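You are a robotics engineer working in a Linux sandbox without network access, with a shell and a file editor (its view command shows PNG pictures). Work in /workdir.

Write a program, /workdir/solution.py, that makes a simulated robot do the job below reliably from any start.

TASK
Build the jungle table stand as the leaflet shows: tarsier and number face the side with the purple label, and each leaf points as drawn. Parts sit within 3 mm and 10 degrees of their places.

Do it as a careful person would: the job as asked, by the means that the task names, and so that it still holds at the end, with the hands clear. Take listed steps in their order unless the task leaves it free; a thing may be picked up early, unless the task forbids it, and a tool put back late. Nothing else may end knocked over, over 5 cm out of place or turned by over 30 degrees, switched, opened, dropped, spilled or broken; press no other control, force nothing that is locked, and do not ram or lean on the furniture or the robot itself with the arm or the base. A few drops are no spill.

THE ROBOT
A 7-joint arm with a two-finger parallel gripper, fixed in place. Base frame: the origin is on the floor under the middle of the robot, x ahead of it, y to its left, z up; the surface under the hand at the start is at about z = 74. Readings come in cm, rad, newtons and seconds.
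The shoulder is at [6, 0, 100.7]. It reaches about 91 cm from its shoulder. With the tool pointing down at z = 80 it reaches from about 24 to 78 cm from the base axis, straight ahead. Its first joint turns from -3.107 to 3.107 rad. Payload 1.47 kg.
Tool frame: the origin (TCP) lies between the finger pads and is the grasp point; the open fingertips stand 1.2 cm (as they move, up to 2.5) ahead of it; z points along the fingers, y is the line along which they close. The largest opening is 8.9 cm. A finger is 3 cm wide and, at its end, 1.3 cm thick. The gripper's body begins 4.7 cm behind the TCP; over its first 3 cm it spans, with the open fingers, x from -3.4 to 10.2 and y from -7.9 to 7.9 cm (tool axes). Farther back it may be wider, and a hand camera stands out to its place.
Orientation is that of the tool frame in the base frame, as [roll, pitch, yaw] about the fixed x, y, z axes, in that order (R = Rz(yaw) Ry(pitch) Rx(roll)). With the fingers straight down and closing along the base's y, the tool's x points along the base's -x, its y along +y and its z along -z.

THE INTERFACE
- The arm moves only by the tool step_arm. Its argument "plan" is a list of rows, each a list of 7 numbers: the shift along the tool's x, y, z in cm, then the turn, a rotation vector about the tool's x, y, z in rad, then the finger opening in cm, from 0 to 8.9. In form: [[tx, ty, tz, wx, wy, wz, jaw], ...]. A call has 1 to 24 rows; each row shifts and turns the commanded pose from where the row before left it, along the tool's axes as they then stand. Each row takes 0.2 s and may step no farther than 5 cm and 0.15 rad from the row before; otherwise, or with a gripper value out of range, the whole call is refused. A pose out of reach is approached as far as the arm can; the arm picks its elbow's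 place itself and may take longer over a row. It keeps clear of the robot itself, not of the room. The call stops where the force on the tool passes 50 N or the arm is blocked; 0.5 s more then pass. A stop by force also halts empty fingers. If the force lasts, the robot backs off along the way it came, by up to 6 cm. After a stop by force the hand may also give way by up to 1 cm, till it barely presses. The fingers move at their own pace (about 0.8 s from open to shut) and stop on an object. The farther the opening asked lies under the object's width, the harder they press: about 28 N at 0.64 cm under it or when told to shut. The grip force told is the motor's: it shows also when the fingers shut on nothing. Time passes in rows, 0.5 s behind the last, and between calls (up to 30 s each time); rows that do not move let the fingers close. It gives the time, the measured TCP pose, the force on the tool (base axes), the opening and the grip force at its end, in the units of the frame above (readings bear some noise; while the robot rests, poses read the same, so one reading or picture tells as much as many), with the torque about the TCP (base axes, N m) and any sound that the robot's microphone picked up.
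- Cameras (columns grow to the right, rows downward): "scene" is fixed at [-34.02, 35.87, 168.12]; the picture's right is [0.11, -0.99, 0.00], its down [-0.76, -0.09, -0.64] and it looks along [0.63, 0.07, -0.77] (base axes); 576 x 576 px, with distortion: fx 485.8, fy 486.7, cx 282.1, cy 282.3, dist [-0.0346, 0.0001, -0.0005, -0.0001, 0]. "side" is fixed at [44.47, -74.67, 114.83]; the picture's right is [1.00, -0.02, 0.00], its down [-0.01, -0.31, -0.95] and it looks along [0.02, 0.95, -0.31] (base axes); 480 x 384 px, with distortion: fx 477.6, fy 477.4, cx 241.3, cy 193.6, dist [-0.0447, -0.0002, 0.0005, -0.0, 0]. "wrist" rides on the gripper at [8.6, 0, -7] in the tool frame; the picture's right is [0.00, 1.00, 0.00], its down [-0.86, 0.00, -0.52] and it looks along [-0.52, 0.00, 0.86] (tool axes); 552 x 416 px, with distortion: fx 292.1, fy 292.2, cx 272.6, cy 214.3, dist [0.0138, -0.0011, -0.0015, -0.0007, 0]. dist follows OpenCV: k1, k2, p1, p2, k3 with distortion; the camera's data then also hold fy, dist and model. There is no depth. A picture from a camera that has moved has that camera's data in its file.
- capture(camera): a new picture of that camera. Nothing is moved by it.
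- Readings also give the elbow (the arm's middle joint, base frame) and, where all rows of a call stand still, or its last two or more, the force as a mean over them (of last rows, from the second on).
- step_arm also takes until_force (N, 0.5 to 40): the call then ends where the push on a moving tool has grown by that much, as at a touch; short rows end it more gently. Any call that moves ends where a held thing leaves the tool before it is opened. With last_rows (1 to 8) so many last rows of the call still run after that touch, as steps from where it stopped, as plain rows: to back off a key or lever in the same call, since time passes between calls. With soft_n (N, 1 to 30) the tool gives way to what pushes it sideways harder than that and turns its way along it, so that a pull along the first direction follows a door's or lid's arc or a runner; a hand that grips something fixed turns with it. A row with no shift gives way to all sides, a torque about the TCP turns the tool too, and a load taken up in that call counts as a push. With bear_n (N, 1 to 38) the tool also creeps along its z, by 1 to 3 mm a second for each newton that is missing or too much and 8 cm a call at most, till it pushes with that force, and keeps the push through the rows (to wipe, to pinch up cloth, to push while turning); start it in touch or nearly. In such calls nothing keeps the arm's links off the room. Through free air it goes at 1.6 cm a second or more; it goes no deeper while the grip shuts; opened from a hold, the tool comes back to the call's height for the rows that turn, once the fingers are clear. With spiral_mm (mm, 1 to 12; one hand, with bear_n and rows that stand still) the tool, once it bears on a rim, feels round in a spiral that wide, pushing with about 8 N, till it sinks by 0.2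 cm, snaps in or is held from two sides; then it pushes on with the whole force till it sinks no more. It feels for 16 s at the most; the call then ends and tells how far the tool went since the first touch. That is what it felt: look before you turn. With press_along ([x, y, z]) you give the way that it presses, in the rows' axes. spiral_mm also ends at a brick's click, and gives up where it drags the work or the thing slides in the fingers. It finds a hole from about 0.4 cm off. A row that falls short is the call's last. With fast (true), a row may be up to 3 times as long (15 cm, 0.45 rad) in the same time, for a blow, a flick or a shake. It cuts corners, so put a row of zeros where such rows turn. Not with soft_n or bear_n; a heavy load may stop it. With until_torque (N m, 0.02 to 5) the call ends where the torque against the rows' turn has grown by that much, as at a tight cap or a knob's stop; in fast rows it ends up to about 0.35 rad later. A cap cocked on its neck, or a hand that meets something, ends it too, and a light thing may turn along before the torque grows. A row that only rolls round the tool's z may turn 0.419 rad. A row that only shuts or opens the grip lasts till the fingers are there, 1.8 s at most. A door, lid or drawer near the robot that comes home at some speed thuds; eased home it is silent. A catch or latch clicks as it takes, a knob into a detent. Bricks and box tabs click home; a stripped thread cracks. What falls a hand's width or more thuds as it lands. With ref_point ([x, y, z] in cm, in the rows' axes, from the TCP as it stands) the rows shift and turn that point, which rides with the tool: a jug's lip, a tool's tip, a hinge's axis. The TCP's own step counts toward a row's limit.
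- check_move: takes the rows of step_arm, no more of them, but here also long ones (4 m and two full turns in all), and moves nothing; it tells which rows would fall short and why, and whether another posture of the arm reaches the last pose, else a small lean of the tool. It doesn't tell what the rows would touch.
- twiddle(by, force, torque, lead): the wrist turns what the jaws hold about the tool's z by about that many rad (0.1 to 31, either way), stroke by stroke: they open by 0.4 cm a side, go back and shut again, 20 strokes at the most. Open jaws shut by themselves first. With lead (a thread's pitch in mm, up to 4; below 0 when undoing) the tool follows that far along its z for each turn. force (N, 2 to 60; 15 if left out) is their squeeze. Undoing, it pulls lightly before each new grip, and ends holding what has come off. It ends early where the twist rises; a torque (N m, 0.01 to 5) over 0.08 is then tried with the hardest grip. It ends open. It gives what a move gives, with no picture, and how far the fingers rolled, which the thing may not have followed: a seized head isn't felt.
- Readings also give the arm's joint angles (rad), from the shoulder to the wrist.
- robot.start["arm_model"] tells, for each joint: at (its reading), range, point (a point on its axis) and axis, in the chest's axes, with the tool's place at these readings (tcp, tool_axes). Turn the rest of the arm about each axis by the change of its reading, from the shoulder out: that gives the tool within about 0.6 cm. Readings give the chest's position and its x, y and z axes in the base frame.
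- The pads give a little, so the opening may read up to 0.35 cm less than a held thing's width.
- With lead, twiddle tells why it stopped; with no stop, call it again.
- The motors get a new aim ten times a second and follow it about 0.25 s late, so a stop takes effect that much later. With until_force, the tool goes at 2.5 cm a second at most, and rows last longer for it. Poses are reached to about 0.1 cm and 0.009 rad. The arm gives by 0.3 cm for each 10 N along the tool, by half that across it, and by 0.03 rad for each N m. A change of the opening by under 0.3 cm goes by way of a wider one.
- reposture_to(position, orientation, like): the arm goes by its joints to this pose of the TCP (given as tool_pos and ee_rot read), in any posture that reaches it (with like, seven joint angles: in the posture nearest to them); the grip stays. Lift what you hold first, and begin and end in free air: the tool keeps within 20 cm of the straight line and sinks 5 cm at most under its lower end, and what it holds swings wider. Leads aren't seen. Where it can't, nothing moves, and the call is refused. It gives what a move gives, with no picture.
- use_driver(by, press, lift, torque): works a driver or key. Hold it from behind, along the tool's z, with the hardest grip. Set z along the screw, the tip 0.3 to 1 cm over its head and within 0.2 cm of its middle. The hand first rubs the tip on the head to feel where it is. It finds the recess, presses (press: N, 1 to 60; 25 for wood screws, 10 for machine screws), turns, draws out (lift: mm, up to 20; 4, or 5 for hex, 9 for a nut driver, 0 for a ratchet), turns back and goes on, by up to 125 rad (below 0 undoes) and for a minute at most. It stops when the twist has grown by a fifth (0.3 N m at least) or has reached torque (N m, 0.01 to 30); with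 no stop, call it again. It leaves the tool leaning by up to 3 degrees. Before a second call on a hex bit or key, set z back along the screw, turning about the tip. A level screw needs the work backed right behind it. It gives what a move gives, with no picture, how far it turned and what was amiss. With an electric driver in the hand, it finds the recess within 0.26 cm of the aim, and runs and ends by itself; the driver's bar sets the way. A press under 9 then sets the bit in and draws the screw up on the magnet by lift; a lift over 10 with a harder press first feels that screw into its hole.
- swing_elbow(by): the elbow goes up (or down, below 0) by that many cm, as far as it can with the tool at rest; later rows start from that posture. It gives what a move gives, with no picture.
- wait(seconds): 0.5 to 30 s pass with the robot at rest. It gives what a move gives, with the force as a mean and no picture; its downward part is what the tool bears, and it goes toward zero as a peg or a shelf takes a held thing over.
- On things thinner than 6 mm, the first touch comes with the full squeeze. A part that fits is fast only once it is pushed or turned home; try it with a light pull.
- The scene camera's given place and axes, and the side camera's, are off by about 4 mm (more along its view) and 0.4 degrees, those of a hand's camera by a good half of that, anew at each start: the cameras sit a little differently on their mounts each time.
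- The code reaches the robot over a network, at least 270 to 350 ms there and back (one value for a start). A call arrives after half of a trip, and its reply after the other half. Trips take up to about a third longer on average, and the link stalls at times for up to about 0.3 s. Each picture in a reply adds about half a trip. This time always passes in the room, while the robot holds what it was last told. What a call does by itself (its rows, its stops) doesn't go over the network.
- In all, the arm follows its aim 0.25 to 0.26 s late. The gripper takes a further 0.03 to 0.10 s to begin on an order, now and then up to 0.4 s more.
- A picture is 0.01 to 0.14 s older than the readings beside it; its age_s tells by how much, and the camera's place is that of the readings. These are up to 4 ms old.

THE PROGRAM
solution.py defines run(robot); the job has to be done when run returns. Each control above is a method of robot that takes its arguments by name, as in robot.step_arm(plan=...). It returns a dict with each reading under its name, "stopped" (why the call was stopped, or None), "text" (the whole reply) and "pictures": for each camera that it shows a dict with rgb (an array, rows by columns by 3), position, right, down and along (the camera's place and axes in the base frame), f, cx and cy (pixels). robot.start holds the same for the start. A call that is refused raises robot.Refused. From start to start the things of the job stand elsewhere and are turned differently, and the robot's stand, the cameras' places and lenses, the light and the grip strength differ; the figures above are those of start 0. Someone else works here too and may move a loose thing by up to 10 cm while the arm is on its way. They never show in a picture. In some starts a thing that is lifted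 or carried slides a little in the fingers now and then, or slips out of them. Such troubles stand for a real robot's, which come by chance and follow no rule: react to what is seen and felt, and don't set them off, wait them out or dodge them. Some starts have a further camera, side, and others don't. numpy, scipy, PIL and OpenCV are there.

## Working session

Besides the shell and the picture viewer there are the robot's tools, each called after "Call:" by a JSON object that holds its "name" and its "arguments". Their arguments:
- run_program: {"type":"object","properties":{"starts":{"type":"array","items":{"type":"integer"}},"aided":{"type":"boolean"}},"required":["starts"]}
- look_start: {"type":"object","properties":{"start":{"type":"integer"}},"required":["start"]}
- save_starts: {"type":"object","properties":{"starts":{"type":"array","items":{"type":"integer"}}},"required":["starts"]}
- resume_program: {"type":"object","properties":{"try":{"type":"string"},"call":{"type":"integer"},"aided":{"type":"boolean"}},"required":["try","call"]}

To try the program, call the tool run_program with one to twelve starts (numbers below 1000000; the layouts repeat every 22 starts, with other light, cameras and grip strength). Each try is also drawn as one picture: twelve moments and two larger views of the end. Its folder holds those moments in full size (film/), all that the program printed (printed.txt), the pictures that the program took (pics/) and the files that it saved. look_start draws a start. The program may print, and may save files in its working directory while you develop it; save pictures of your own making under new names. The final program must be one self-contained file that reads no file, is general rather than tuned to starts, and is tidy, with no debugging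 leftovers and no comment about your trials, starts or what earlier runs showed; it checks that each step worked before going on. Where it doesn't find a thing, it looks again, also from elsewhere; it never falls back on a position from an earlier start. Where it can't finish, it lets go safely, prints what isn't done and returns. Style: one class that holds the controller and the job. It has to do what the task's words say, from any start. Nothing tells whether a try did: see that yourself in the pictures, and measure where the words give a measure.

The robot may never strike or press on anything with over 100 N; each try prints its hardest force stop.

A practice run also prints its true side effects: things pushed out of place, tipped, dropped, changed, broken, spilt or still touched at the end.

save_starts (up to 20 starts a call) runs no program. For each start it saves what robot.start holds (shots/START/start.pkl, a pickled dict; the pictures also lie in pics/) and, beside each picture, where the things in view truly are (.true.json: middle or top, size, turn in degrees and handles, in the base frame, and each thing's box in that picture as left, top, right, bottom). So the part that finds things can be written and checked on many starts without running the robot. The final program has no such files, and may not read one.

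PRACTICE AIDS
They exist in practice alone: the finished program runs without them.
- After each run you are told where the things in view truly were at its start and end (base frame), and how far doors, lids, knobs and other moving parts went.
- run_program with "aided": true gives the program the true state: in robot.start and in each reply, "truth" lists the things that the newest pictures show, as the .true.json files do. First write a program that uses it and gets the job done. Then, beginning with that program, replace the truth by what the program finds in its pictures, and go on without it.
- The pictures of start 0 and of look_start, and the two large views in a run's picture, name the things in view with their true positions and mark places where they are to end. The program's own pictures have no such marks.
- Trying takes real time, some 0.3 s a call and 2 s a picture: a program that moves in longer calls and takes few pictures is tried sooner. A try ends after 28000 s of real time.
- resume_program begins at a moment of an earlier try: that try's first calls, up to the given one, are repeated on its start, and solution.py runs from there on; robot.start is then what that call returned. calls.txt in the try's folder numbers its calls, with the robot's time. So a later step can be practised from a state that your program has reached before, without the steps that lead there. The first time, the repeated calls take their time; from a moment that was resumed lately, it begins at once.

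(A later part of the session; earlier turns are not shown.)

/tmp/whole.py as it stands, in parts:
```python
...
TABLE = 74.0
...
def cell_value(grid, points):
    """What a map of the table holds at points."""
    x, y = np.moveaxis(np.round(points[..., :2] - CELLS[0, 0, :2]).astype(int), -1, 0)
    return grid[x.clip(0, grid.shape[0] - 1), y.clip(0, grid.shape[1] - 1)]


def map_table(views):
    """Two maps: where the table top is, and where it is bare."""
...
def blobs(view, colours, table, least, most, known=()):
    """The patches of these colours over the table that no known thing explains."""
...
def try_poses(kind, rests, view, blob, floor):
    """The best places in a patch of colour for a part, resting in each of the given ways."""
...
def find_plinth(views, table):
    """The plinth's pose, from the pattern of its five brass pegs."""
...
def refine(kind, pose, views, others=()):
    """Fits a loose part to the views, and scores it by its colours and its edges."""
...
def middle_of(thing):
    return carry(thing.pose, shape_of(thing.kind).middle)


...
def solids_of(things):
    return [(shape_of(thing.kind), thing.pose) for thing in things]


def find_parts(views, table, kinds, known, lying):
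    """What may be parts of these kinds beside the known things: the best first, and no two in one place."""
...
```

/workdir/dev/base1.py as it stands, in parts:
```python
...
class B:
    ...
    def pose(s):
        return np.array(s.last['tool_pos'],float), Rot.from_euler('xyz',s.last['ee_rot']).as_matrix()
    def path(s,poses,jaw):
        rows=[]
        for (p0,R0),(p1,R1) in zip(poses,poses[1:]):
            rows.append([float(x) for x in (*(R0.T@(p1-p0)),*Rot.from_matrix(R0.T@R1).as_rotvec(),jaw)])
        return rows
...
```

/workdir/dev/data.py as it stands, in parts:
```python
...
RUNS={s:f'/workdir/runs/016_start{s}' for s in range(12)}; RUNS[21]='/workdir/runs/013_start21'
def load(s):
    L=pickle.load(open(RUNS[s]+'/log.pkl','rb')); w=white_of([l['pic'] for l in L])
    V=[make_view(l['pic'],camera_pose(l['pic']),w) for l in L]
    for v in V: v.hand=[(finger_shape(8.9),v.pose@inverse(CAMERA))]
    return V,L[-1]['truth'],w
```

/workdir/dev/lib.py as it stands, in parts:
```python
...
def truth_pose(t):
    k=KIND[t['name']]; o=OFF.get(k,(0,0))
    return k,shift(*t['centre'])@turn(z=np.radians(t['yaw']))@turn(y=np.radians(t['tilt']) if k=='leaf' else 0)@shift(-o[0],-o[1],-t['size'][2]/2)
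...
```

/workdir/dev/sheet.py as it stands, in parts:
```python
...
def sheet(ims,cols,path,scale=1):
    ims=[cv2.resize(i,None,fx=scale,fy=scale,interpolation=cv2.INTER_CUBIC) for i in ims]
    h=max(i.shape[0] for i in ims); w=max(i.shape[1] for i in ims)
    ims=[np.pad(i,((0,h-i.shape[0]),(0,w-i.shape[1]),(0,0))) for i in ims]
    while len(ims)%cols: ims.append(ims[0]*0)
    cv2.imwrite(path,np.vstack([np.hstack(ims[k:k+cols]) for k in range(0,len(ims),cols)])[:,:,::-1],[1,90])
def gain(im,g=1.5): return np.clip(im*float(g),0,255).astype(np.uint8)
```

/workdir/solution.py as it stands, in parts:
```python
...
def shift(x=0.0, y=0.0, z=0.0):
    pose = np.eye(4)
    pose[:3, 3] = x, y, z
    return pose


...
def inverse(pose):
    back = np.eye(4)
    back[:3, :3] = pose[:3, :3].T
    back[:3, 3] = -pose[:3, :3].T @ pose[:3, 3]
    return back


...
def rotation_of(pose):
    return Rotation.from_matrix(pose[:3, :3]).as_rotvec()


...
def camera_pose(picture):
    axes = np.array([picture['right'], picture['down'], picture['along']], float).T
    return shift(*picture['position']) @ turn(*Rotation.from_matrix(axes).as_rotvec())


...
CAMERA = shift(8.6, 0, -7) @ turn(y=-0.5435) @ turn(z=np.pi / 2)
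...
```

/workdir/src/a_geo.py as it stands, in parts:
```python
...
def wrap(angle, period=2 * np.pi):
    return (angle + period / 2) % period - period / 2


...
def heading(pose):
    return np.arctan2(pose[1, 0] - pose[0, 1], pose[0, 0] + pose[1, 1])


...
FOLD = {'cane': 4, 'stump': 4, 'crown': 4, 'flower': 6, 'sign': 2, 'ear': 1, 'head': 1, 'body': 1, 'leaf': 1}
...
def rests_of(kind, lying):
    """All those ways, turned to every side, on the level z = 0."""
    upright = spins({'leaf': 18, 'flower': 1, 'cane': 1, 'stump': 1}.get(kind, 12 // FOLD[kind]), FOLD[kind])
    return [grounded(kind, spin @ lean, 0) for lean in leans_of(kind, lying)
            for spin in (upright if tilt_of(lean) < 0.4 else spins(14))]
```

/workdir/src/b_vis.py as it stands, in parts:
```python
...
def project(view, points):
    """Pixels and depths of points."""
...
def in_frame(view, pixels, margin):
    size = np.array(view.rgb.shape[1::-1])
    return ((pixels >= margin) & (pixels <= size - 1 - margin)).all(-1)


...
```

```bash
cd /workdir && cat src/d_plan.py; cat dev/make.py dev/lib.py dev/data.py
```

```text
# ---------------------------------------------------------------- room for the hand and the arm

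SHOULDER = np.array([6.0, 0.0, 100.7])
UPPER_ARM, FOREARM, STRETCH = 29.8, 35.1, 63.9
WIDE = 8.9
FINGERS_DOWN = turn(x=np.pi)
CAMERA = shift(8.6, 0, -7) @ turn(y=-0.5435) @ turn(z=np.pi / 2)


def fingertip(gap):
    """How far the fingers reach beyond the tool's origin."""
    return np.sqrt(5.5 ** 2 - (gap / 2 - 0.85) ** 2) - 3


@lru_cache(None)
def hand_boxes(gap):
    """The hand as boxes in the tool frame, each by two far corners. The first six are the fingers."""
    tip, y = fingertip(gap), gap / 2
    finger = np.array([[[-1.55, y, tip - 2.5], [1.55, y + 1.35, tip]],
                       [[-1.55, y, tip - 4.6], [1.55, y + 2.0, tip - 2.5]],
                       [[-1.9, y - 0.3, -10], [1.9, y + 3.5, tip - 4.6]]])
    return np.vstack([finger, np.sort(finger * [1, -1, 1], axis=1),
                      [[[-3.5, -3.9, -15], [3.5, 3.9, -4.7]], [[6.3, -2.7, -11.5], [11.5, 2.7, -5.2]],
                       [[3.0, -2.0, -15], [9.0, 2.0, -9]], [[-4.8, -4.8, -30], [4.8, 4.8, -13]]]])


@lru_cache(None)
def finger_shape(gap):
    return build([('hand', box(*corners.T.ravel())) for corners in hand_boxes(gap)[:6]])


def lowest(tools, boxes):
    """How low each box of the hand comes at these tool poses."""
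    slopes = tools[..., None, None, 2, :3]
    return (boxes * slopes).min(-2).sum(-1) + tools[..., None, 2, 3]


def bearing(point):
    return np.arctan2(point[1] - SHOULDER[1], point[0] - SHOULDER[0])


def to_polar(pose):
    """A tool pose as bearing, distance, height, two leans and its roll from the bearing."""
    way = bearing(pose[:3, 3])
    local = turn(z=-way) @ pose
    lean = unit(np.cross(-UP, local[:3, 2])) * np.arccos(np.clip(-local[2, 2], -1, 1))
    roll = heading(turn(*-lean) @ local @ FINGERS_DOWN)
    return np.array([way, np.linalg.norm((pose[:3, 3] - SHOULDER)[:2]), pose[2, 3], *lean[:2], roll])


def from_polar(way, distance, height, lean_x, lean_y, roll):
    return (shift(*SHOULDER[:2], height) @ turn(z=way) @ shift(distance)
            @ turn(lean_x, lean_y) @ turn(z=roll) @ FINGERS_DOWN)


def arm_for(tools):
    """Where elbow and wrist are, from the shoulder, with the elbow up; and whether the arm can stand so."""
    def dot(a, b):
        return (a * b).sum(-1, keepdims=True)

    side, axis, place = tools[..., :3, 0], tools[..., :3, 2], tools[..., :3, 3] - SHOULDER
    back = place - 24.7 * axis
    sideways = unit(np.cross(UP, back))
    out = level = unit(np.cross(axis, sideways))
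    for _ in range(2):
        wrist = back - 7.6 * out
        span = np.sqrt(dot(wrist, wrist))
        ahead = ((UPPER_ARM ** 2 - FOREARM ** 2 + span ** 2) / (2 * span)).clip(-UPPER_ARM, UPPER_ARM)
        elbow = unit(wrist) * ahead + unit(np.cross(wrist, sideways)) * np.sqrt(UPPER_ARM ** 2 - ahead ** 2)
        across = unit(wrist - elbow) - axis * dot(unit(wrist - elbow), axis)
        out = unit(across + level * (0.4 - dot(across, level)).clip(0))
    roll = np.arccos(np.minimum(dot(side, out), dot(side, level)).clip(-1, 1))[..., 0]
    nearest = np.min([np.linalg.norm(point[..., :2], axis=-1) for point in (place - 3 * side, place + 11 * side, back)], 0)
    span = span[..., 0]
    return Record(elbow=elbow, wrist=wrist, back=back, span=span, roll=roll,
                  can=(span > 19) & (span < STRETCH) & (roll < 2.8) & (nearest > 15))


def within_reach(pose):
    """The pose, drawn in toward the shoulder if the arm would not reach it."""
    wrist = arm_for(pose).wrist
    excess = np.linalg.norm(wrist[:2]) - np.sqrt(max((STRETCH + 0.2) ** 2 - wrist[2] ** 2, 0))
    return shift(*-unit(wrist[:2]) * max(excess, 0)) @ pose


def arc(start, goal, pace):
    """Poses on an arc round the shoulder, along which the wrist never rolls through its stop."""
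    here = to_polar(start)
    change = to_polar(goal) - here
    length = np.linalg.norm([change[0] * (here[1] + max(change[1], 0)), change[1], change[2]])
    angle = abs(change[0] + change[5]) + np.linalg.norm(change[3:5]) + abs(change[0]) / 2
    count = int(max(length / pace, angle / 0.14)) + 1
    return [within_reach(from_polar(*here + change * (k + 1) / count)) for k in range(count)]


def clearance(tool, boxes, cloud):
    """How near the hand or the forearm comes to any of the points."""
    local = carry(inverse(tool), cloud)
    local = local[(np.abs(local - [1, 0, -10]) < [15, 12, 24]).all(1)]
    outside = np.maximum(boxes[:, :1] - local, local - boxes[:, 1:]).clip(0)
    least = np.sqrt((outside ** 2).sum(2).min(initial=16))
    arm = arm_for(tool)
    high = cloud[cloud[:, 2] > SHOULDER[2] + min(arm.wrist[2], arm.back[2]) - 11] - SHOULDER
    for start, end in ((arm.elbow, arm.wrist), (arm.wrist, arm.back)):
        share = ((high - start) @ (end - start) / np.sum((end - start) ** 2)).clip(0, 1)
        least = min(least, np.linalg.norm(high - start - np.outer(share, end - start), axis=1).min(initial=20) - 7.5)
    return least


# ---------------------------------------------------------------- grips

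def hold(height, width, depth, axes, cost=0.0, span=0.0):
    """A place to grip: its height on the part's axis, its width, how far past it the tips should go,
    the headings of the closing line in degrees, and how far it spreads to both sides."""
    return Record(height=height, width=width, depth=depth, axes=np.radians(axes), cost=cost, span=span)


SQUARE, ROUND, FACES, SIDES = range(0, 360, 90), range(0, 360, 30), (90, 270), (0, 180)
HOLDS = {
    'cane': [hold(6.5, 1.0, 1.15, SQUARE), hold(3.0, 2.4, 0.9, ROUND, 3)],
    'stump': [hold(3.15, 1.0, 0.65, SQUARE), hold(1.4, 4.4, 0.9, ROUND, 2.5)],
    'body': [hold(4.95, 1.0, 0.65, SQUARE), hold(2.0, 4.3, 0.9, SIDES, 2.5)],
    'head': [hold(4.55, 0.6, 0.42, FACES, 0, 1.3), hold(2.2, 5.7, 1.0, SIDES, 1.5), hold(2.2, 4.8, 1.0, FACES, 3)],
    'ear': [hold(1.5, 1.25, 0.7, FACES), hold(1.3, 2.06, 0.7, SIDES, 3)],
    'flower': [hold(2.1, 2.8, 0.9, range(30, 360, 60))],
    'leaf': [hold(0.65, 2.7, 0.5, FACES), hold(0.65, 2.7, 0.5, (70, 110, 250, 290), 1)],
    'sign': [hold(5.6, 0.8, 1.0, FACES), hold(5.3, 4.8, 0.8, SIDES, 3), hold(1.5, 2.7, 0.8, ROUND, 3)],
    'crown': [hold(5.2, 3.45, 1.0, range(45, 360, 90)), hold(1.5, 2.7, 0.8, ROUND, 1)],
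}


def grip_set(rows):
    """Grips as arrays, from rows of (the tool's pose on the part, width, cost)."""
    poses, widths, costs = (np.array(column) for column in zip(*rows))
    return Record(pose=poses, width=widths, cost=costs, boxes=np.array([hand_boxes(opening(w)) for w in widths]))


def opening(width):
    return round(min(width + 1.2, WIDE), 1)


@lru_cache(None)
def grips_of(kind):
    """All the ways to hold a part in which the fingers touch it only where they should."""
    rows = []
    for place in HOLDS[kind]:
        for axis, pitch in product(place.axes, np.radians(range(-170, 181, 10))):
            frame = shift(z=place.height) @ turn(z=axis + np.pi / 2) @ FINGERS_DOWN @ turn(y=pitch)
            x, y, z = carry(inverse(frame), skin_of(kind)).T
            for aside in (0.0,) if place.span else (0.0, -0.55, 0.55, -1.1, 1.1):
                in_the_way = (np.abs(y) > place.width / 2 + 0.08) & (np.abs(x - aside) < 1.7)
                deepest = min(place.depth, z[in_the_way].min(initial=9) - 0.12, z.min() + 6.5)
                for depth in np.arange(deepest, 0.2 + place.span * abs(np.sin(pitch)), -0.25):
                    cost = place.cost + 0.6 * abs(aside) + 2 * (1 - depth / place.depth) + 1.5 * abs(pitch)
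                    rows.append((frame @ shift(aside, 0, depth - fingertip(place.width)), place.width, cost))
    return grip_set(rows)


def judge(grips, pose, floor, cloud):
    """What each grip costs on a part at this pose: a quick share for all, and a slow one on demand."""
    tools = pose @ grips.pose
    arm, above = arm_for(tools), arm_for(raised(tools, 4))
    low = lowest(tools, grips.boxes) - floor
    tips, rest = low[:, [0, 3]].min(1), low[:, [2, 5, 6, 7, 8, 9]].min(1)
    lean = np.arccos(np.clip(-tools[:, 2, 2], -1, 1))
    can = arm.can & above.can & (tips > 0.1) & (rest > 1.6) & (lean < 1.35)
    cost = (lean ** 2 + 0.8 * (1 - tips).clip(0) + 0.15 * (above.span - 60).clip(0) + 0.1 * arm.roll
            + 1.5 * (arm.roll - 2.4).clip(0) + 12 * tools[:, 2, 1] ** 2 * (tilt_of(pose) > 0.5))
    near = cloud[np.linalg.norm((cloud - pose[:3, 3])[:, :2], axis=1) < 45]

    @lru_cache(None)
    def crowding(k):
        least = 4.0
        for lift in (0, 2, 4.5, 8, 13):
            least = min(least, clearance(within_reach(raised(tools[k], lift)), grips.boxes[k], near))
            if least < 0.25:
                return np.inf
        return 1.5 * max(1.6 - least, 0) ** 2

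    return Record(pose=pose, cost=np.where(can, cost, np.inf), crowding=crowding)


def best_grip(grips, source, goals, limit=np.inf):
    """The cheapest grip that suits both the place where a part is and one of the places to go to."""
    costs = np.array([grips.cost + source.cost + goal.cost for goal in goals])
    best = None
    for g, k in zip(*np.unravel_index(np.argsort(costs, axis=None)[:2500], costs.shape)):
        if costs[g, k] >= limit:
            break
        cost = costs[g, k] + source.crowding(k)
        if cost < limit and cost + goals[g].crowding(k) < limit:
            limit = cost + goals[g].crowding(k)
            best = Record(pose=grips.pose[k], width=grips.width[k], cost=limit, goal=goals[g].pose)
    return best
import sys,glob,os; sys.path.insert(0,'/workdir/dev')
import shapes
s='\n\n'.join(open(f).read() for f in sorted(glob.glob('/workdir/src/*.py')))
s=s.replace('#SHAPES\n',shapes.alltext()).replace('#COLOURS\n',open('/workdir/dev/colours.py').read())
for a in sys.argv[1:]: s+='\n\n'+open(f'/workdir/dev/{a}.py').read()
compile(s,'solution.py','exec'); open('/workdir/solution.py','w').write(s); print(s.count('\n'),'lines')
import sys,os,pickle,json,glob,time; sys.path.insert(0,'/workdir/dev')
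import shapes
def source(parts=('a_geo','b_vis')):
    s='\n\n'.join(open(f'/workdir/src/{p}.py').read() for p in parts)
    return s.replace('#SHAPES\n',shapes.alltext()).replace('#COLOURS\n',open('/workdir/dev/colours.py').read())
_parts=[os.path.basename(f)[:-3] for f in sorted(glob.glob('/workdir/src/*.py'))]
_src=source(_parts); open('/tmp/whole.py','w').write(_src)
exec(compile(_src,'/tmp/whole.py','exec'))
from sheet import sheet,gain
KIND={'marble plinth':'plinth','bamboo cane':'cane','bamboo leaf':'leaf','leaf crown':'crown','number sign':'sign','tree stump':'stump','tarsier body':'body','tarsier head':'head','tarsier ear':'ear','flower':'flower'}
OFF={'leaf':(3.3,0),'body':(0,0.55),'head':(0,-0.2)}
def truth_pose(t):
    k=KIND[t['name']]; o=OFF.get(k,(0,0))
    return k,shift(*t['centre'])@turn(z=np.radians(t['yaw']))@turn(y=np.radians(t['tilt']) if k=='leaf' else 0)@shift(-o[0],-o[1],-t['size'][2]/2)
def draw(view,items,half=None,scale=3,centre=None):
    im=gain(view.rgb,min(3,200/np.percentile(view.rgb.max(2),95)))
    if centre is None: centre=project(view,carry(items[0][1],items[0][0].middle))[0]
    if half is None: half=int(items[0][0].radius*300/project(view,items[0][1][:3,3])[1])+8; scale=150/half
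    M=np.array([[-scale,0,(centre[0]+half)*scale],[0,-scale,(centre[1]+half)*scale]])
    n=int(round(2*half*scale)); im=cv2.warpAffine(im,M,(n,n),flags=cv2.INTER_CUBIC)
    im=gain(im,min(3,220/max(1,np.percentile(im.max(2),92))))
    for i,(sh,pose) in enumerate(items):
        l=outline(sh,pose,view,items[:i]+items[i+1:])
        for u in project(view,carry(pose,l.local))[0]@M[:,:2].T+M[:,2]: cv2.circle(im,(int(round(u[0]*8)),int(round(u[1]*8))),7,(0,255,255),-1,cv2.LINE_AA,3)
    return im
def grey_white(rgb):
    p=rgb.reshape(-1,3).astype(np.float32); t=tint(p)
    m=(p.sum(1)>200)&(p.max(1)<245)&(abs(t[:,0]-0.02)<0.05)&(t[:,1]>0)&(t[:,1]<0.14)
    w=np.median(p[m]/p[m].mean(1,keepdims=True),0) if m.sum()>500 else np.array([1.08,1,0.88])
    return w
from lib import *
RUNS={s:f'/workdir/runs/016_start{s}' for s in range(12)}; RUNS[21]='/workdir/runs/013_start21'
def load(s):
    L=pickle.load(open(RUNS[s]+'/log.pkl','rb')); w=white_of([l['pic'] for l in L])
    V=[make_view(l['pic'],camera_pose(l['pic']),w) for l in L]
    for v in V: v.hand=[(finger_shape(8.9),v.pose@inverse(CAMERA))]
    return V,L[-1]['truth'],w
```

```bash
cd /workdir && python3 dev/make.py && sed -n '/^def slab/,/^def build/p' solution.py && cat dev/colours.py && cat dev/x_move.py dev/x_survey.py dev/t10.py dev/t12.py dev/sheet.py
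```

```text
953 lines
def slab(outline, y0, y1):
    """A plate, mirrored about x = 0, from (x, z) points."""
    return np.array([[side * x, y, z] for x, z in outline for side in (1, -1) for y in (y0, y1)], float)


SHAPES = {
    'plinth': [
        ('marble', np.vstack([lathe((2.04, 0), (2.04, 2.2)) + [x * (11 - 2.04), y * (5.5 - 2.04), 0] for x in (-1, 1) for y in (-1, 1)])),
        ('brass', peg(0.95, 2.2, 3.6, 0.14, 0, 1.2)),
        *mirrored(('brass', peg(0.95, 2.2, 3.6, 0.14, 8.01, 2.0)),
                  ('brass', lathe((0.37, 2.2), (0.37, 3.4 - 0.12), (0.37 - 0.12, 3.4), sides=16) + [4.31, -3.3, 0]))],
    'cane': [
        ('cane', lathe((1.34, 0), (1.34, 0.22), (1.17, 0.81))),
        ('cane', lathe((1.17, 0.81), (1.16, 4.71))),
        ('cane', lathe((1.16, 4.71), (1.36, 4.88), (1.36, 5.19), (1.29, 5.22))),
        ('wood', peg(0.99, 5.22, 7.8, 0.14))],
    'stump': [
        ('bark', lathe((2.3, 0), (2.2, 0.58))),
        ('bark', lathe((2.2, 0.58), (2.06, 2.38))),
        ('wood', peg(0.98, 2.38, 3.8, 0.11))],
    'flower': [
        ('red', lathe((0.89, 0), (0.89, 1.04))),
        ('red', lathe((0.89, 1.04), (1.23, 2.49))),
        *around(6, ('red', np.vstack([lathe((0.3, 1.04), sides=10) + [0.89 - 0.3, 0, 0], lathe((0.44, 2.43), (0.44, 2.5), sides=10) + [1.08, 0, 0]]))),
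        ('gold', lathe((0.52, 2.49), (0.52, 2.5), sides=16))],
    'body': [
        ('fur', lathe((1.65, 0), (2.03, 0.76), (2.03, 1.98), (1.71, 3.3), (1.46, 4.18), oval=1.01)),
        ('wood', peg(0.99, 4.18, 5.6, 0.16)),
        ('cream', rod((0, -1.5, 1.89), (0, -2.04, 1.89), 1.36, 0.99) * [0.87, 1, 1]),
        *mirrored(('fur', rod((1.58, -0.37, 3.31), (1.85, -1.43, 2.49), 0.3)),
                  ('fur', rod((1.85, -1.43, 2.49), (0.73, -2.24, 2.7), 0.3)),
                  ('red', lathe((0.52, 0), (0.52, 0.3), (0.3, 0.6), oval=1.28, sides=12) + [1.35, -1.47, 0])),
        ('fur', rod((0, 1.7, 0.69), (0, 2.99, 0.89), 0.25)),
        ('fur', rod((0, 2.99, 0.89), (0, 3.39, 2.15), 0.25)),
        ('fur', rod((0, 3.39, 2.15), (0, 2.91, 3.4), 0.25))],
    'head': [
        ('fur', lathe((1.68, 0), (2.4, 0.61), (2.76, 1.4), (2.84, 2.12), (2.74, 3.05), (2.37, 4.0), oval=0.8)),
        *mirrored(('wood', peg(0.57, 4.0, 4.9, 0.08, 1.45, 0.0)),
                  ('dark', rod((1.15, -1.69, 2.38), (1.3, -2.16, 2.38), 1.13)),
                  ('iris', rod((1.3, -2.16, 2.38), (1.3 + 0.06, -2.16 - 0.2, 2.38), 1.05, 0.65)))],
    'ear': [
        ('fur', slab([(0.65, 0), (1.03, 1.0), (0.88, 1.9), (0, 2.95)], -0.62, 0.62)),
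        ('red', slab([(0.4, 0.39), (0.7, 1.11), (0.55, 1.84), (0, 2.5)], -0.62 - 0.04, 0))],
    'leaf': [
        ('leaf', lathe((1.35, 0), (1.35, 1.18))),
        ('leaf', blade((1.0, 0.48), (7.86, 2.66), 3.69, 0.23, 0.9, 0.98)),
        ('vein', rod((1.56, 0, 0.84), (7.36, 0, 2.71), 0.07)),
        ('hole', box(-0.52, 0.52, -0.52, 0.52, 1.18 - 0.02, 1.18 + 0.005))],
    'crown': [
        ('leaf', lathe((1.33, 0), (1.33, 2.85))),
        *around(4, ('sprout', blade((0.47, 3.07), (2.35, 6.12), 1.9, 0.26, 0.81, 0.9)))],
    'sign': [
        ('gold', lathe((1.34, 0), (1.34, 3.06))),
        ('gold', carry(shift(z=5.29) @ turn(x=np.pi / 2), lathe((2.38, -0.4), (2.38, 0.4), sides=40)))],
}


def build(solids):
# Per colour: its tint under white light, then the spread in strength and in hue.
COLOURS = {
    'marble': (0.015, 0.02, 0.04, 0.025),
    'brass': (0.12, 0.30, 0.08, 0.03),
    'cane': (-0.07, 0.25, 0.07, 0.03),
    'wood': (0.12, 0.23, 0.07, 0.02),
    'bark': (0.15, 0.16, 0.07, 0.02),
    'red': (0.42, 0.26, 0.12, 0.035),
    'gold': (0.13, 0.39, 0.09, 0.025),
    'fur': (0.17, 0.25, 0.07, 0.018),
    'cream': (0.07, 0.15, 0.05, 0.02),
    'dark': (0.23, 0.20, 0.10, 0.025),
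    'iris': (0.18, 0.37, 0.09, 0.025),
    'leaf': (-0.27, 0.10, 0.10, 0.035),
    'vein': (-0.09, 0.13, 0.06, 0.04),
    'hole': (-0.15, 0.03, 0.16, 0.08),
    'sprout': (-0.26, 0.27, 0.09, 0.045),
}
import pickle
def run(robot):
    s=StandBuilder(robot); log=[]
    aim=from_polar(-0.35,46,85,0,0,0.); s.reposture(shift(z=14)@aim); s.move(aim)
    def err(tag):
        s.note(robot.wait(seconds=.6)); p=robot.capture(camera='wrist')['pictures']['wrist']; C=camera_pose(p)@inverse(CAMERA)
        log.append(dict(pic=p,aim=aim,tool=s.tool))
        print(tag,((s.tool-aim)[:3,3]*100).round().astype(int),((C-aim)[:3,3]*100).round().astype(int),(1000*rotation_of(s.tool@inverse(aim))).round().astype(int),(1000*rotation_of(C@inverse(aim))).round().astype(int))
    def go(steps,**kw):
        nonlocal aim
        rows=[]
        for st in steps:
            g=shift(*st[:3])@aim@turn(*(st[3:] or (0,0,0))); d=inverse(aim)@g; aim=g
            rows.append([float(v) for v in (*d[:3,3],*rotation_of(d),8.9)])
        s.note(robot.step_arm(plan=rows,**kw))
    err('rep')
    for k in range(12): go([(0,0,.5*(-1)**k)]); err('z.5')
    for k in range(4): go([(0,0,1.5*(-1)**k)]); err('z1.5')
    pickle.dump(log,open('log.pkl','wb'))
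import pickle
def run(robot):
    s=StandBuilder(robot); log=[]
    first=True
    for r,tilt,azs in ((38,28,(-58,-22,14,50,86)),(55,47,(86,58,30,2,-26,-54))):
        for a in np.radians(azs):
            pose=from_polar(a,r,101,0,-np.radians(tilt),0)
            if first: s.reposture(pose); first=False
            else: s.move(pose)
            r_=robot.capture(camera='wrist'); log.append(dict(pic=r_['pictures']['wrist'],truth=r_.get('truth')))
    pickle.dump(log,open('log.pkl','wb'))
from data import *
COUNT=dict(cane=5,leaf=3,crown=1,sign=1,stump=1,body=1,head=1,ear=2,flower=2)
for s in (eval(sys.argv[1]) if len(sys.argv)>1 else RUNS):
    V,T,w=load(s); tb=map_table(V); t=time.time()
    F=find_parts(V,tb,list(COUNT)); out=[]; used=set(); lo=1
    for tr in T:
        k,p=truth_pose(tr)
        if k=='plinth': continue
        d=[np.linalg.norm(middle_of(f)[:2]-tr['centre'][:2]) for f in F]; i=int(np.argmin(d)); f=F[i]
        if d[i]>2.5: out.append(f'MISS {k} {tr["centre"]}'); continue
        used.add(i); dy=np.degrees(wrap(heading(f.pose)-heading(p),2*np.pi/FOLD[k]))
        if f.kind!=k: out.append(f'WRONG {k}->{f.kind} {f.score:.2f}')
        elif abs(dy)>8 or (d[i]>.6 and k!='leaf') or f.score<.5: out.append(f'{k} d{d[i]:.1f} yaw{dy:.0f} s{f.score:.2f} t{tr["tilt"]:.0f}')
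    print(s,f'{time.time()-t:.0f}s','; '.join(out),'| extra:',' '.join(f'{f.kind}{f.score:.2f}@{f.pose[0,3]:.0f},{f.pose[1,3]:.0f}' for i,f in enumerate(F) if i not in used and f.score>.3),flush=True)
from lib import *
for k in HOLDS:
    t=time.time(); g=grips_of(k); i=g.cost.argmin()
    print(k,len(skin_of(k)),len(g.cost),round(time.time()-t,1),g.pose[i][:3,3].round(2),g.cost[i].round(2),[round(np.degrees(tilt_of(l))) for l in leans_of(k,True)],len(rests_of(k,True)))
print(len(skin_of('plinth')))
import sys,pickle,cv2,numpy as np
def sheet(ims,cols,path,scale=1):
    ims=[cv2.resize(i,None,fx=scale,fy=scale,interpolation=cv2.INTER_CUBIC) for i in ims]
    h=max(i.shape[0] for i in ims); w=max(i.shape[1] for i in ims)
    ims=[np.pad(i,((0,h-i.shape[0]),(0,w-i.shape[1]),(0,0))) for i in ims]
    while len(ims)%cols: ims.append(ims[0]*0)
    cv2.imwrite(path,np.vstack([np.hstack(ims[k:k+cols]) for k in range(0,len(ims),cols)])[:,:,::-1],[1,90])
def gain(im,g=1.5): return np.clip(im*float(g),0,255).astype(np.uint8)
```

View /workdir/start0/pics/000_scene.png

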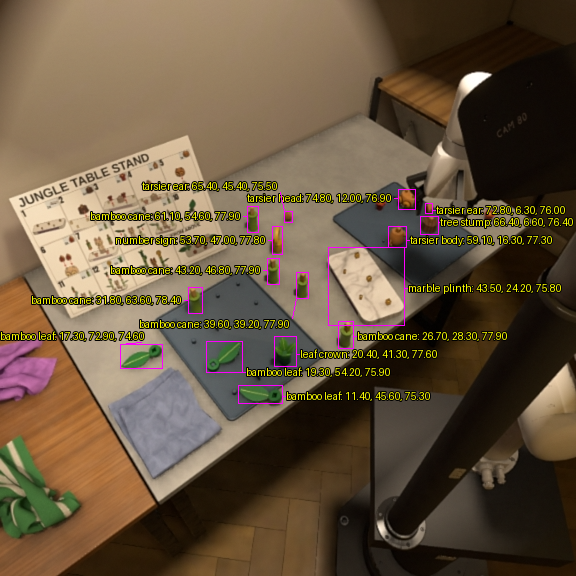

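```bash
cd /workdir && ls runs runs/016_start0 v | head -120; cat shots/0/pics/*scene*.true.json | head -c 3000
```

```text
runs:
002_start1
004_start1
005_start1
006_start1
007_start1
008_start1
009_start1
010_start1
010_start10
010_start4
011_start1
011_start4
012_start21
013_start21
014_start21
015_start21
016_start0
016_start1
016_start10
016_start11
016_start2
016_start3
016_start4
016_start5
016_start6
016_start7
016_start8
016_start9

runs/016_start0:
calls.txt
film
film.png
log.pkl
pics
printed.txt
solution.py

v:
a.jpg
a.png
b.jpg
c.jpg
scene0.jpg
scene12.jpg
scene16.jpg
scene4.jpg
scene8.jpg
{"time_s": 0.0, "things": [{"name": "marble plinth", "centre": [43.5, 24.2, 75.8], "size": [22.0, 11.0, 3.6], "yaw": -152.0, "tilt": 0, "foot_top_z": [74.0, 77.6], "box": [328, 247, 404, 325]}, {"name": "bamboo cane", "centre": [39.6, 39.2, 77.9], "size": [2.7, 2.7, 7.8], "yaw": 154.0, "tilt": 0, "foot_top_z": [74.0, 81.8], "box": [296, 272, 308, 298]}, {"name": "bamboo cane", "centre": [31.8, 63.6, 78.4], "size": [2.7, 2.7, 7.8], "yaw": -45.0, "tilt": 0, "foot_top_z": [74.5, 82.3], "box": [188, 287, 202, 313]}, {"name": "bamboo cane", "centre": [61.1, 54.6, 77.9], "size": [2.7, 2.7, 7.8], "yaw": 102.0, "tilt": 0, "foot_top_z": [74.0, 81.8], "box": [247, 206, 258, 232]}, {"name": "bamboo cane", "centre": [26.7, 28.3, 77.9], "size": [2.7, 2.7, 7.8], "yaw": 130.0, "tilt": 0, "foot_top_z": [74.0, 81.8], "box": [338, 321, 353, 348]}, {"name": "bamboo cane", "centre": [43.2, 46.8, 77.9], "size": [2.7, 2.7, 7.8], "yaw": 39.0, "tilt": 0, "foot_top_z": [74.0, 81.8], "box": [267, 258, 279, 284]}, {"name": "bamboo leaf", "centre": [11.4, 45.6, 75.3], "size": [9.3, 3.7, 2.8], "yaw": 84.0, "tilt": 18, "foot_top_z": [72.6, 78.1], "box": [238, 385, 282, 403]}, {"name": "bamboo leaf", "centre":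 [19.3, 54.2, 75.9], "size": [9.3, 3.7, 2.8], "yaw": -45.0, "tilt": 0, "foot_top_z": [74.5, 77.4], "box": [206, 341, 242, 372]}, {"name": "bamboo leaf", "centre": [17.3, 72.9, 74.6], "size": [9.3, 3.7, 2.8], "yaw": 123.0, "tilt": 21, "foot_top_z": [71.6, 77.6], "box": [120, 344, 162, 368]}, {"name": "leaf crown", "centre": [20.4, 41.3, 77.6], "size": [5.0, 5.0, 6.2], "yaw": 20.0, "tilt": 0, "foot_top_z": [74.5, 80.7], "box": [274, 336, 296, 366]}, {"name": "number sign", "centre": [53.7, 47.0, 77.8], "size": [4.8, 2.7, 7.7], "yaw": -1.0, "tilt": 0, "foot_top_z": [74.0, 81.7], "box": [272, 226, 282, 254]}, {"name": "tree stump", "centre": [66.4, 6.6, 76.4], "size": [4.6, 4.6, 3.8], "yaw": 41.0, "tilt": 0, "foot_top_z": [74.5, 78.3], "box": [420, 216, 438, 234]}, {"name": "tarsier body", "centre": [59.1, 16.3, 77.3], "size": [4.5, 6.2, 5.6], "yaw": 56.0, "tilt": 0, "foot_top_z": [74.5, 80.1], "box": [388, 226, 406, 247]}, {"name": "tarsier head", "centre": [74.8, 12.0, 76.9], "size": [5.6, 5.0, 4.9], "yaw": -139.0, "tilt": 0, "foot_top_z": [74.5, 79.4], "box": [398, 189, 415, 209]}, {"name": "tarsier ear", "centre": [65.4, 45.4, 75.5], "size": [2.1, 1.3, 3.0], "yaw": 101.0, "tilt": 0, "foot_top_z": [74.0, 77.0], "box": [284, 211, 292, 222]}, {"name": "tarsier ear", "centre": [72.8, 6.3, 76.0], "size": [2.1, 1.3, 3.0], "yaw": -159.0, "tilt": 0, "foot_top_z": [74.5, 77.5], "box": [425, 203, 432, 213]}]}
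```

```bash
cd /workdir && cat > dev/t13.py <<'EOF'
from data import *
COUNT=dict(cane=5,leaf=3,crown=1,sign=1,stump=1,body=1,head=1,ear=2,flower=2)
for s in (eval(sys.argv[1]) if len(sys.argv)>1 else RUNS):
    V,T,w=load(s); t=time.time(); tb=map_table(V); t0=time.time()-t
    P=find_plinth(V,tb); t1=time.time()-t
    known=[Record(kind='plinth',pose=P)]
    F=find_parts(V,tb,list(COUNT),known,False); out=[]; used=set(); lo=1
    for tr in T:
        k,p=truth_pose(tr)
        if k=='plinth': continue
        d=[np.linalg.norm(middle_of(f)[:2]-tr['centre'][:2]) for f in F]; i=int(np.argmin(d)); f=F[i]
        if d[i]>2.5: out.append(f'MISS {k} {tr["centre"]}'); continue
        used.add(i); dy=np.degrees(wrap(heading(f.pose)-heading(p),2*np.pi/FOLD[k]))
        if f.kind!=k: out.append(f'WRONG {k}->{f.kind} {f.score:.2f}')
        elif (abs(dy)>15 and k not in('cane','stump')) or (d[i]>.6 and k!='leaf') or f.score<.55: out.append(f'{k} d{d[i]:.1f} yaw{dy:.0f} s{f.score:.2f} t{tr["tilt"]:.0f}')
    print(s,f'{t0:.0f} {t1:.0f} {time.time()-t:.0f}s','; '.join(out),'| extra:',' '.join(f'{f.kind}{f.score:.2f}@{f.pose[0,3]:.0f},{f.pose[1,3]:.0f}' for i,f in enumerate(F) if i not in used and f.score>.3),flush=True)
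EOF
cd dev && export OMP_NUM_THREADS=1 && (python3 t13.py "[0,1,2,3,4,5]" > /tmp/a.txt 2>&1 & python3 t13.py "[6,7,8,9,10,11,21]" > /tmp/b.txt 2>&1; wait; cat /tmp/a.txt /tmp/b.txt)
```

```text
0 0 4 28s MISS cane [26.7, 28.3, 77.9]; leaf d0.3 yaw-1 s0.49 t18; ear d0.3 yaw4 s0.53 t0 | extra: flower0.68@72,20 flower0.52@72,-10 ear0.35@50,68
1 0 4 23s  | extra: flower0.72@62,-59 flower0.63@37,-19
2 0 3 27s cane d0.2 yaw-16 s0.51 t0; leaf d0.3 yaw1 s0.46 t14 | extra: flower0.58@48,-48 flower0.51@51,-24
3 0 3 25s ear d0.9 yaw-179 s0.56 t129 | extra: flower0.62@51,-43 flower0.57@41,-20 ear0.41@108,19
4 0 3 29s cane d0.2 yaw-1 s0.54 t0; cane d0.2 yaw-15 s0.46 t0; cane d0.3 yaw4 s0.54 t0; body d0.3 yaw1 s0.52 t0; ear d0.4 yaw-180 s0.91 t0 | extra: flower0.60@28,-40 flower0.56@69,-31 ear0.39@101,5 ear0.33@30,-64
5 0 4 30s  | extra: flower0.68@25,29 flower0.57@35,10
6 0 5 25s  | extra: flower0.68@52,11 flower0.67@33,24
7 0 4 25s cane d0.1 yaw3 s0.54 t0 | extra: flower0.69@72,-19 flower0.57@62,-38
8 0 4 22s  | extra: flower0.72@66,7 flower0.70@58,6
9 0 4 20s  | extra: flower0.71@66,4 flower0.70@62,-2 ear0.38@52,69
10 0 3 26s  | extra: flower0.72@63,-38 flower0.64@27,-13
11 0 4 28s  | extra: flower0.72@53,-25 flower0.70@71,-22
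21 0 4 28s ear d0.9 yaw83 s0.57 t90 | extra: flower0.71@51,-47 flower0.68@58,-25 ear0.47@103,-1 body0.35@92,5
```

```bash
cd /workdir && cat dev/showfit.py | head -40; cat runs/016_start0/calls.txt | head -12; cat runs/016_start0/printed.txt | head -50
```

```text
from fitshape import *
V,O=load_all(); mount,ns,ps=pickle.load(open('/workdir/dev/ba.pkl','rb'))
for v,n in zip(V,ns): m=mount[v.run]+n; v.pose=v.given@shift(*m[:3])@turn(*m[3:])
for o,p in zip(O,ps): o.pose=p
S={k:build(s) for k,s in SHAPES.items()}
def interior(shape,pose,v,others=()):
    c,d=project(v,carry(pose,shape.middle)); r=shape.radius*300/d
    g=np.arange(-r,r,2.0); px=np.stack(np.meshgrid(c[0]+g,c[1]+g),-1)
    h=first_hits(v.pose[:3,3],sight_lines(v,px),[(shape,pose),*others,*v.hand])
    lab=np.where(h.thing==0,h.colour,99).reshape(px.shape[:2]).astype(np.uint8); k=np.ones((3,3),np.uint8)
    ok=(cv2.erode(lab,k)==cv2.dilate(lab,k))|(lab==NAMES.index('vein')); ok&=(lab!=99)&in_frame(v,px,2)
    return lab[ok],pick_pixels(v.rgb,px)[ok]
if __name__=='__main__':
  cols={}
  for v in V[::2]:
    for i in v.objs:
        lab,rgb=interior(S[O[i].kind],O[i].pose,v)
        for c in set(lab): cols.setdefault((NAMES[c],O[i].kind),[]).append(rgb[lab==c])
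  for k in sorted(cols):
    p=np.vstack(cols[k]); t=tint(p); m=np.median(t,0); w=unit(m); a=(t-m)@w; b=(t-m)@[-w[1],w[0]]
    print(k,m.round(2),np.percentile(a,[5,16,84,95]).round(2),np.percentile(b,[5,16,84,95]).round(2),np.median(p.sum(1)).round())
  ims=[]
  for k in S:
    c=[(project(v,O[i].pose[:3,3])[1],vi,i) for vi,v in enumerate(V) for i in v.objs if O[i].kind==k]
    for runs in ((0,2,3),(4,5)):
        cc=sorted(x for x in c if V[x[1]].run in runs and in_frame(V[x[1]],project(V[x[1]],O[x[2]].pose[:3,3])[0],120))
        if cc: ims.append(draw(V[cc[0][1]],[(S[k],O[cc[0][2]].pose)]))
  sheet(ims,5,'../v/a.jpg')
  print([o.pose[:3,3] for o in O if o.kind=='flower'])
1 3.9 s reposture_to
2 4.3 s capture
3 7.0 s step_arm
4 7.4 s capture
5 10.0 s step_arm
6 10.4 s capture
7 12.8 s step_arm
8 13.2 s capture
9 15.7 s step_arm
10 16.2 s capture
11 18.2 s step_arm
12 18.6 s capture
```

```bash
cd /workdir/dev && cat > /tmp/q.py <<'EOF'
import sys; sys.path.insert(0,'/workdir/dev')
from data import *
V,T,w=load(0); tb=map_table(V)
P=find_plinth(V,tb); known=[Record(kind='plinth',pose=P)]
p=np.array([26.7,28.3,77.9]); ims=[]
for i,v in enumerate(V):
    px,d=project(v,p)
    if in_frame(v,px,0):
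        print(i,px.round(),d.round())
        for b in blobs(v,('leaf','cane','sprout'),tb,0.9,60,solids_of(known)):
            if np.linalg.norm(b.pixel-px)<40:
                g=try_poses('cane',rests_of('cane',False),v,b,TABLE+.25); print('  ',b.area,g[0].score,g[0].pose[:3,3]); r=refine('cane',g[0].pose,V,solids_of(known)); print('  ',r.score,r.area,r.pose[:3,3],cell_value(tb.top,middle_of(r)))
        ims.append(gain(v.rgb,1.3))
im=np.dstack([tb.top*255,tb.bare*255,tb.top*0]).astype(np.uint8)[::-1,::-1]; ims.append(cv2.resize(im,None,fx=2.6,fy=2.6))
sheet(ims,2,'/workdir/v/a.jpg')
EOF
python3 /tmp/q.py
```

```text
2 [ 81. 329.] 34.0
3 [250. 259.] 34.0
   7.091488031038196 0.7692616857312483 [26.6645041 28.5175246 74.25     ]
   0.7553080752502415 8.04623205824243 [26.44551438 28.60433    74.24272418] True
4 [435. 307.] 34.0
```

View /workdir/v/a.jpg

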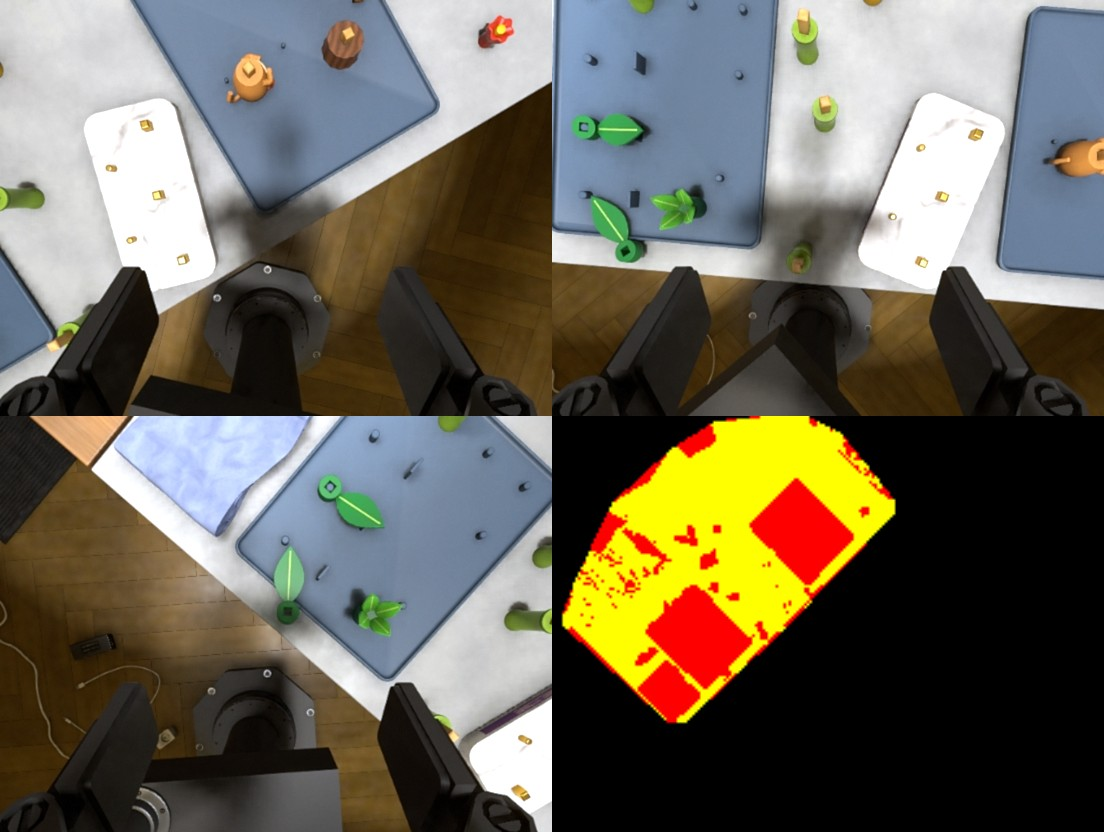

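```bash
cd /workdir/dev && cat > /tmp/q.py <<'EOF'
import sys; sys.path.insert(0,'/workdir/dev')
import lib
from data import *
V,T,w=load(0); tb=map_table(V)
P=find_plinth(V,tb); known=[Record(kind='plinth',pose=P)]
old=lib.refine
def rf(kind,pose,views,others=()):
    r=old(kind,pose,views,others)
    if np.linalg.norm(pose[:2,3]-[26.7,28.3])<8: print(kind,pose[:3,3].round(1),r.pose[:3,3].round(1),round(r.score,2),round(r.area,1))
    return r
lib.refine=rf
F=find_parts(V,tb,['cane','leaf','crown'],known,False)
for f in F: print(f.kind,f.pose[:3,3].round(1),round(f.score,2))
EOF
python3 /tmp/q.py
```

```text
leaf [18.8 70.  74.6] 0.82
cane [60.9 54.8 74. ] 0.77
leaf [16.7 56.6 74.4] 0.76
cane [43. 47. 74.] 0.74
cane [31.5 63.7 74.5] 0.68
crown [20.  41.4 74.5] 0.6
cane [39.3 39.4 74.2] 0.58
leaf [10.7 42.1 75.1] 0.49
```

```bash
cd /workdir/dev && cat > /tmp/q.py <<'EOF'
import sys; sys.path.insert(0,'/workdir/dev')
from lib import *
for s in range(0,40,3):
    st=pickle.load(open(f'/workdir/shots/{s}/start.pkl','rb'))
    T=shift(*st['tool_pos']); T[:3,:3]=Rotation.from_euler('xyz',st['ee_rot']).as_matrix()
    C=inverse(T)@camera_pose(st['pictures']['wrist']); D=inverse(CAMERA)@C
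    print(s,C[:3,3].round(3),(rotation_of(D)*1000).round(1),st['tool_pos'],round(st['pictures']['wrist']['f']))
print(st.keys()); print({k:v for k,v in st.items() if k not in('pictures','text','arm_model')})
for j in st['arm_model']['joints'] if 'joints' in st['arm_model'] else st['arm_model']: print(j)
EOF
python3 /tmp/q.py; grep -n "def reposture" -A14 ../runs/016_start0/solution.py; grep -n "def note" -A16 ../runs/016_start0/solution.py
```

```text
0 [ 8.6   -0.037 -6.99 ] [ 0.2  0.5 -0.3] [44.88, 11.31, 100.04] 292
3 [ 8.52  -0.026 -6.98 ] [-1.   1.3 -0.9] [44.74, -5.53, 99.49] 292
6 [ 8.6    0.052 -7.01 ] [-0.1  0.3  2.4] [42.23, -3.47, 109.35] 292
9 [ 8.53  -0.038 -6.99 ] [ 0.2 -0.1  1.3] [29.75, 35.11, 103.75] 292
12 [ 8.51  -0.058 -6.99 ] [-1.1  1.6 -0. ] [45.11, 10.41, 101.82] 292
15 [ 8.63  -0.021 -7.01 ] [-0.4 -0.5 -0.5] [43.94, 1.63, 108.32] 292
18 [ 8.62   0.039 -6.98 ] [-0.1  0.2 -1.1] [29.16, 35.02, 103.87] 292
21 [ 8.52   0.032 -7.   ] [-0.3  0.2  0.9] [45.18, 10.04, 99.42] 292
24 [ 8.59   0.039 -7.01 ] [ 1.4 -0.7 -1.3] [44.46, -12.9, 99.86] 292
27 [ 8.72   0.048 -6.95 ] [-0.4 -1.9  0.1] [30.62, 34.33, 106.54] 292
30 [ 8.51  -0.031 -7.   ] [-0.8  0.9 -0.3] [10.18, 45.69, 108.16] 292
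33 [ 8.61  -0.029 -7.   ] [-0.4 -0.9  0.1] [32.9, 31.69, 104.26] 292
36 [ 8.59e+00  2.00e-03 -7.02e+00] [-0.8  0.7  0.2] [37.77, 29.6, 108.9] 292
39 [ 8.61  -0.012 -6.99 ] [-1.1 -0.8 -0.3] [42.51, 0.15, 104.13] 292
dict_keys(['stopped', 'text', 'clock', 'tool_pos', 'ee_rot', 'ft_force', 'wrist_torque', 'finger_gap', 'finger_force', 'joint angles', 'elbow', 'chest position', 'chest axes', 'pictures', 'arm_model'])
{'stopped': None, 'clock': 0.0, 'tool_pos': [42.51, 0.15, 104.13], 'ee_rot': [3.141, 0.0, 3.142], 'ft_force': [-0.4, 0.6, 0.4], 'wrist_torque': [0.0, -0.01, 0.02], 'finger_gap': 8.88, 'finger_force': 0.1, 'joint angles': [1.091, -0.642, -0.824, 2.183, -0.459, 1.443, -2.702], 'elbow': [2.53, -14.68, 126.42], 'chest position': [0.0, -0.0, 100.71], 'chest axes': [[1.0, 0.0, 0.0], [0.0, 1.0, 0.0], [0.0, 0.0, 1.0]]}
at
range
point
axis
slides
tcp
tool_axes
519:    def reposture(self, pose):
520-        return self.note(self.robot.reposture_to(
521-            position=pose[:3, 3].tolist(), orientation=Rotation.from_matrix(pose[:3, :3]).as_euler('xyz').tolist(),
522-            like=self.posture(pose).angles.tolist()), pose)
523-
524-
525-import pickle
526-def run(robot):
527-    s=StandBuilder(robot); log=[]
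528-    first=True
529-    for r,tilt,azs in ((38,28,(-58,-22,14,50,86)),(55,47,(86,58,30,2,-26,-54))):
530-        for a in np.radians(azs):
531-            pose=from_polar(a,r,101,0,-np.radians(tilt),0)
532-            if first: s.reposture(pose); first=False
533-            else: s.move(pose)
453:    def note(self, reply, aim):
454-        """Takes in a reply. Rows count from the commanded pose, so that is tracked beside the measured one."""
455-        self.reply = reply
456-        self.tool = shift(*reply['tool_pos']) @ turn(*Rotation.from_euler('xyz', reply['ee_rot']).as_rotvec())
457-        miss = (self.tool - aim)[:3, 3]
458-        if reply['stopped'] or np.linalg.norm(miss) > 0.25 or np.linalg.norm(rotation_of(inverse(aim) @ self.tool)) > 0.01:
459-            self.aim = self.tool
460-        else:
461-            self.aim = shift(*miss / 2) @ aim
462-        return not reply['stopped']
463-
464-    def arm_at(self, angles):
465-        """The tool's pose, and a point and the axis of each joint."""
466-        pose, points, axes = self.chest, [], []
467-        for change, point, axis in zip(angles - self.arm.at, self.arm.point, self.arm.axis):
468-            points.append(carry(pose, point))
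469-            axes.append(pose[:3, :3] @ axis)
```

```bash
cd /workdir && head -20 runs/015_start21/printed.txt; head -12 runs/014_start21/printed.txt; cat runs/016_start0/pics/001*.json | head -c 900; ls runs/016_start0/pics | head -5
```

```text
rep [-3 -7 16] [-6  0 15] [-3  1  1] [-3  2  0]
z.5 [-6 -6  8] [-3 -1  8] [-3  1  1] [-2  2  0]
z.5 [ -5 -10   9] [-4 -8  9] [-3  1  1] [-2  2  0]
z.5 [ -4 -11  11] [-2 -8 11] [-3  1  1] [-2  2  0]
z.5 [  2 -11   9] [ 2 -8  9] [-3  1  1] [-3  2  0]
z.5 [ -2 -12   0] [-2 -8  1] [-3  1  1] [-2  2  0]
z.5 [ 4 -7  0] [ 5 -5  0] [-3  1  0] [-2  2  0]
z.5 [  4 -10   3] [ 6 -5  4] [-3  1  1] [-2  2  0]
z.5 [ 5 -6 -1] [ 6 -2  0] [-3  1  0] [-2  2  0]
z.5 [ 3 -5 -3] [ 5 -3 -1] [-3  1  1] [-2  2  0]
z.5 [-3 -5  2] [-1 -1  2] [-3  1  1] [-3  2  0]
z.5 [ 7 -7  8] [ 9 -1  8] [-3  1  1] [-2  2  0]
z.5 [-3 -3  5] [-3  1  5] [-3  1  1] [-2  2  0]
z1.5 [ 1 -3 10] [1 2 8] [-3  1  1] [-2  2  0]
z1.5 [-10   2   9] [-7  6  9] [-3  1  1] [-2  2  0]
z1.5 [-6  3  4] [-6  4  3] [-3  1  1] [-3  2  0]
z1.5 [-11  -8   1] [-11  -4   2] [-3  1  0] [-2  2  0]
rep [-1 -1 -4] [-3  1 -1] [1 1 1]
z.5 [1 0 6] [2 0 8] [1 1 1]
z.5 [-3 -5  7] [-4 -5  7] [1 1 1]
z.5 [ 5 -3  8] [ 4 -3  8] [1 1 1]
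z.5 [ 4 -6  8] [  4 -11   9] [1 1 1]
z.5 [  7 -10   6] [  7 -10   6] [1 1 1]
z.5 [ 3 -3  0] [  7 -10   3] [1 1 1]
z1.5 [4 8 1] [ 4  6 -1] [1 1 1]
z1.5 [ 5 -3  3] [ 5 -3  2] [1 1 1]
z1.5 [ 3 -3 -1] [ 3 -4 -2] [1 1 1]
z1.5 [ 6 -5 -5] [ 5 -3 -3] [1 1 1]
z.15x10 [-2  5  4] [-4  5  0] [1 1 1]
000_scene.json
000_scene.png
000_side.json
000_side.png
000_wrist.jsoncat: 'runs/016_start0/pics/001*.json': No such file or directory
```

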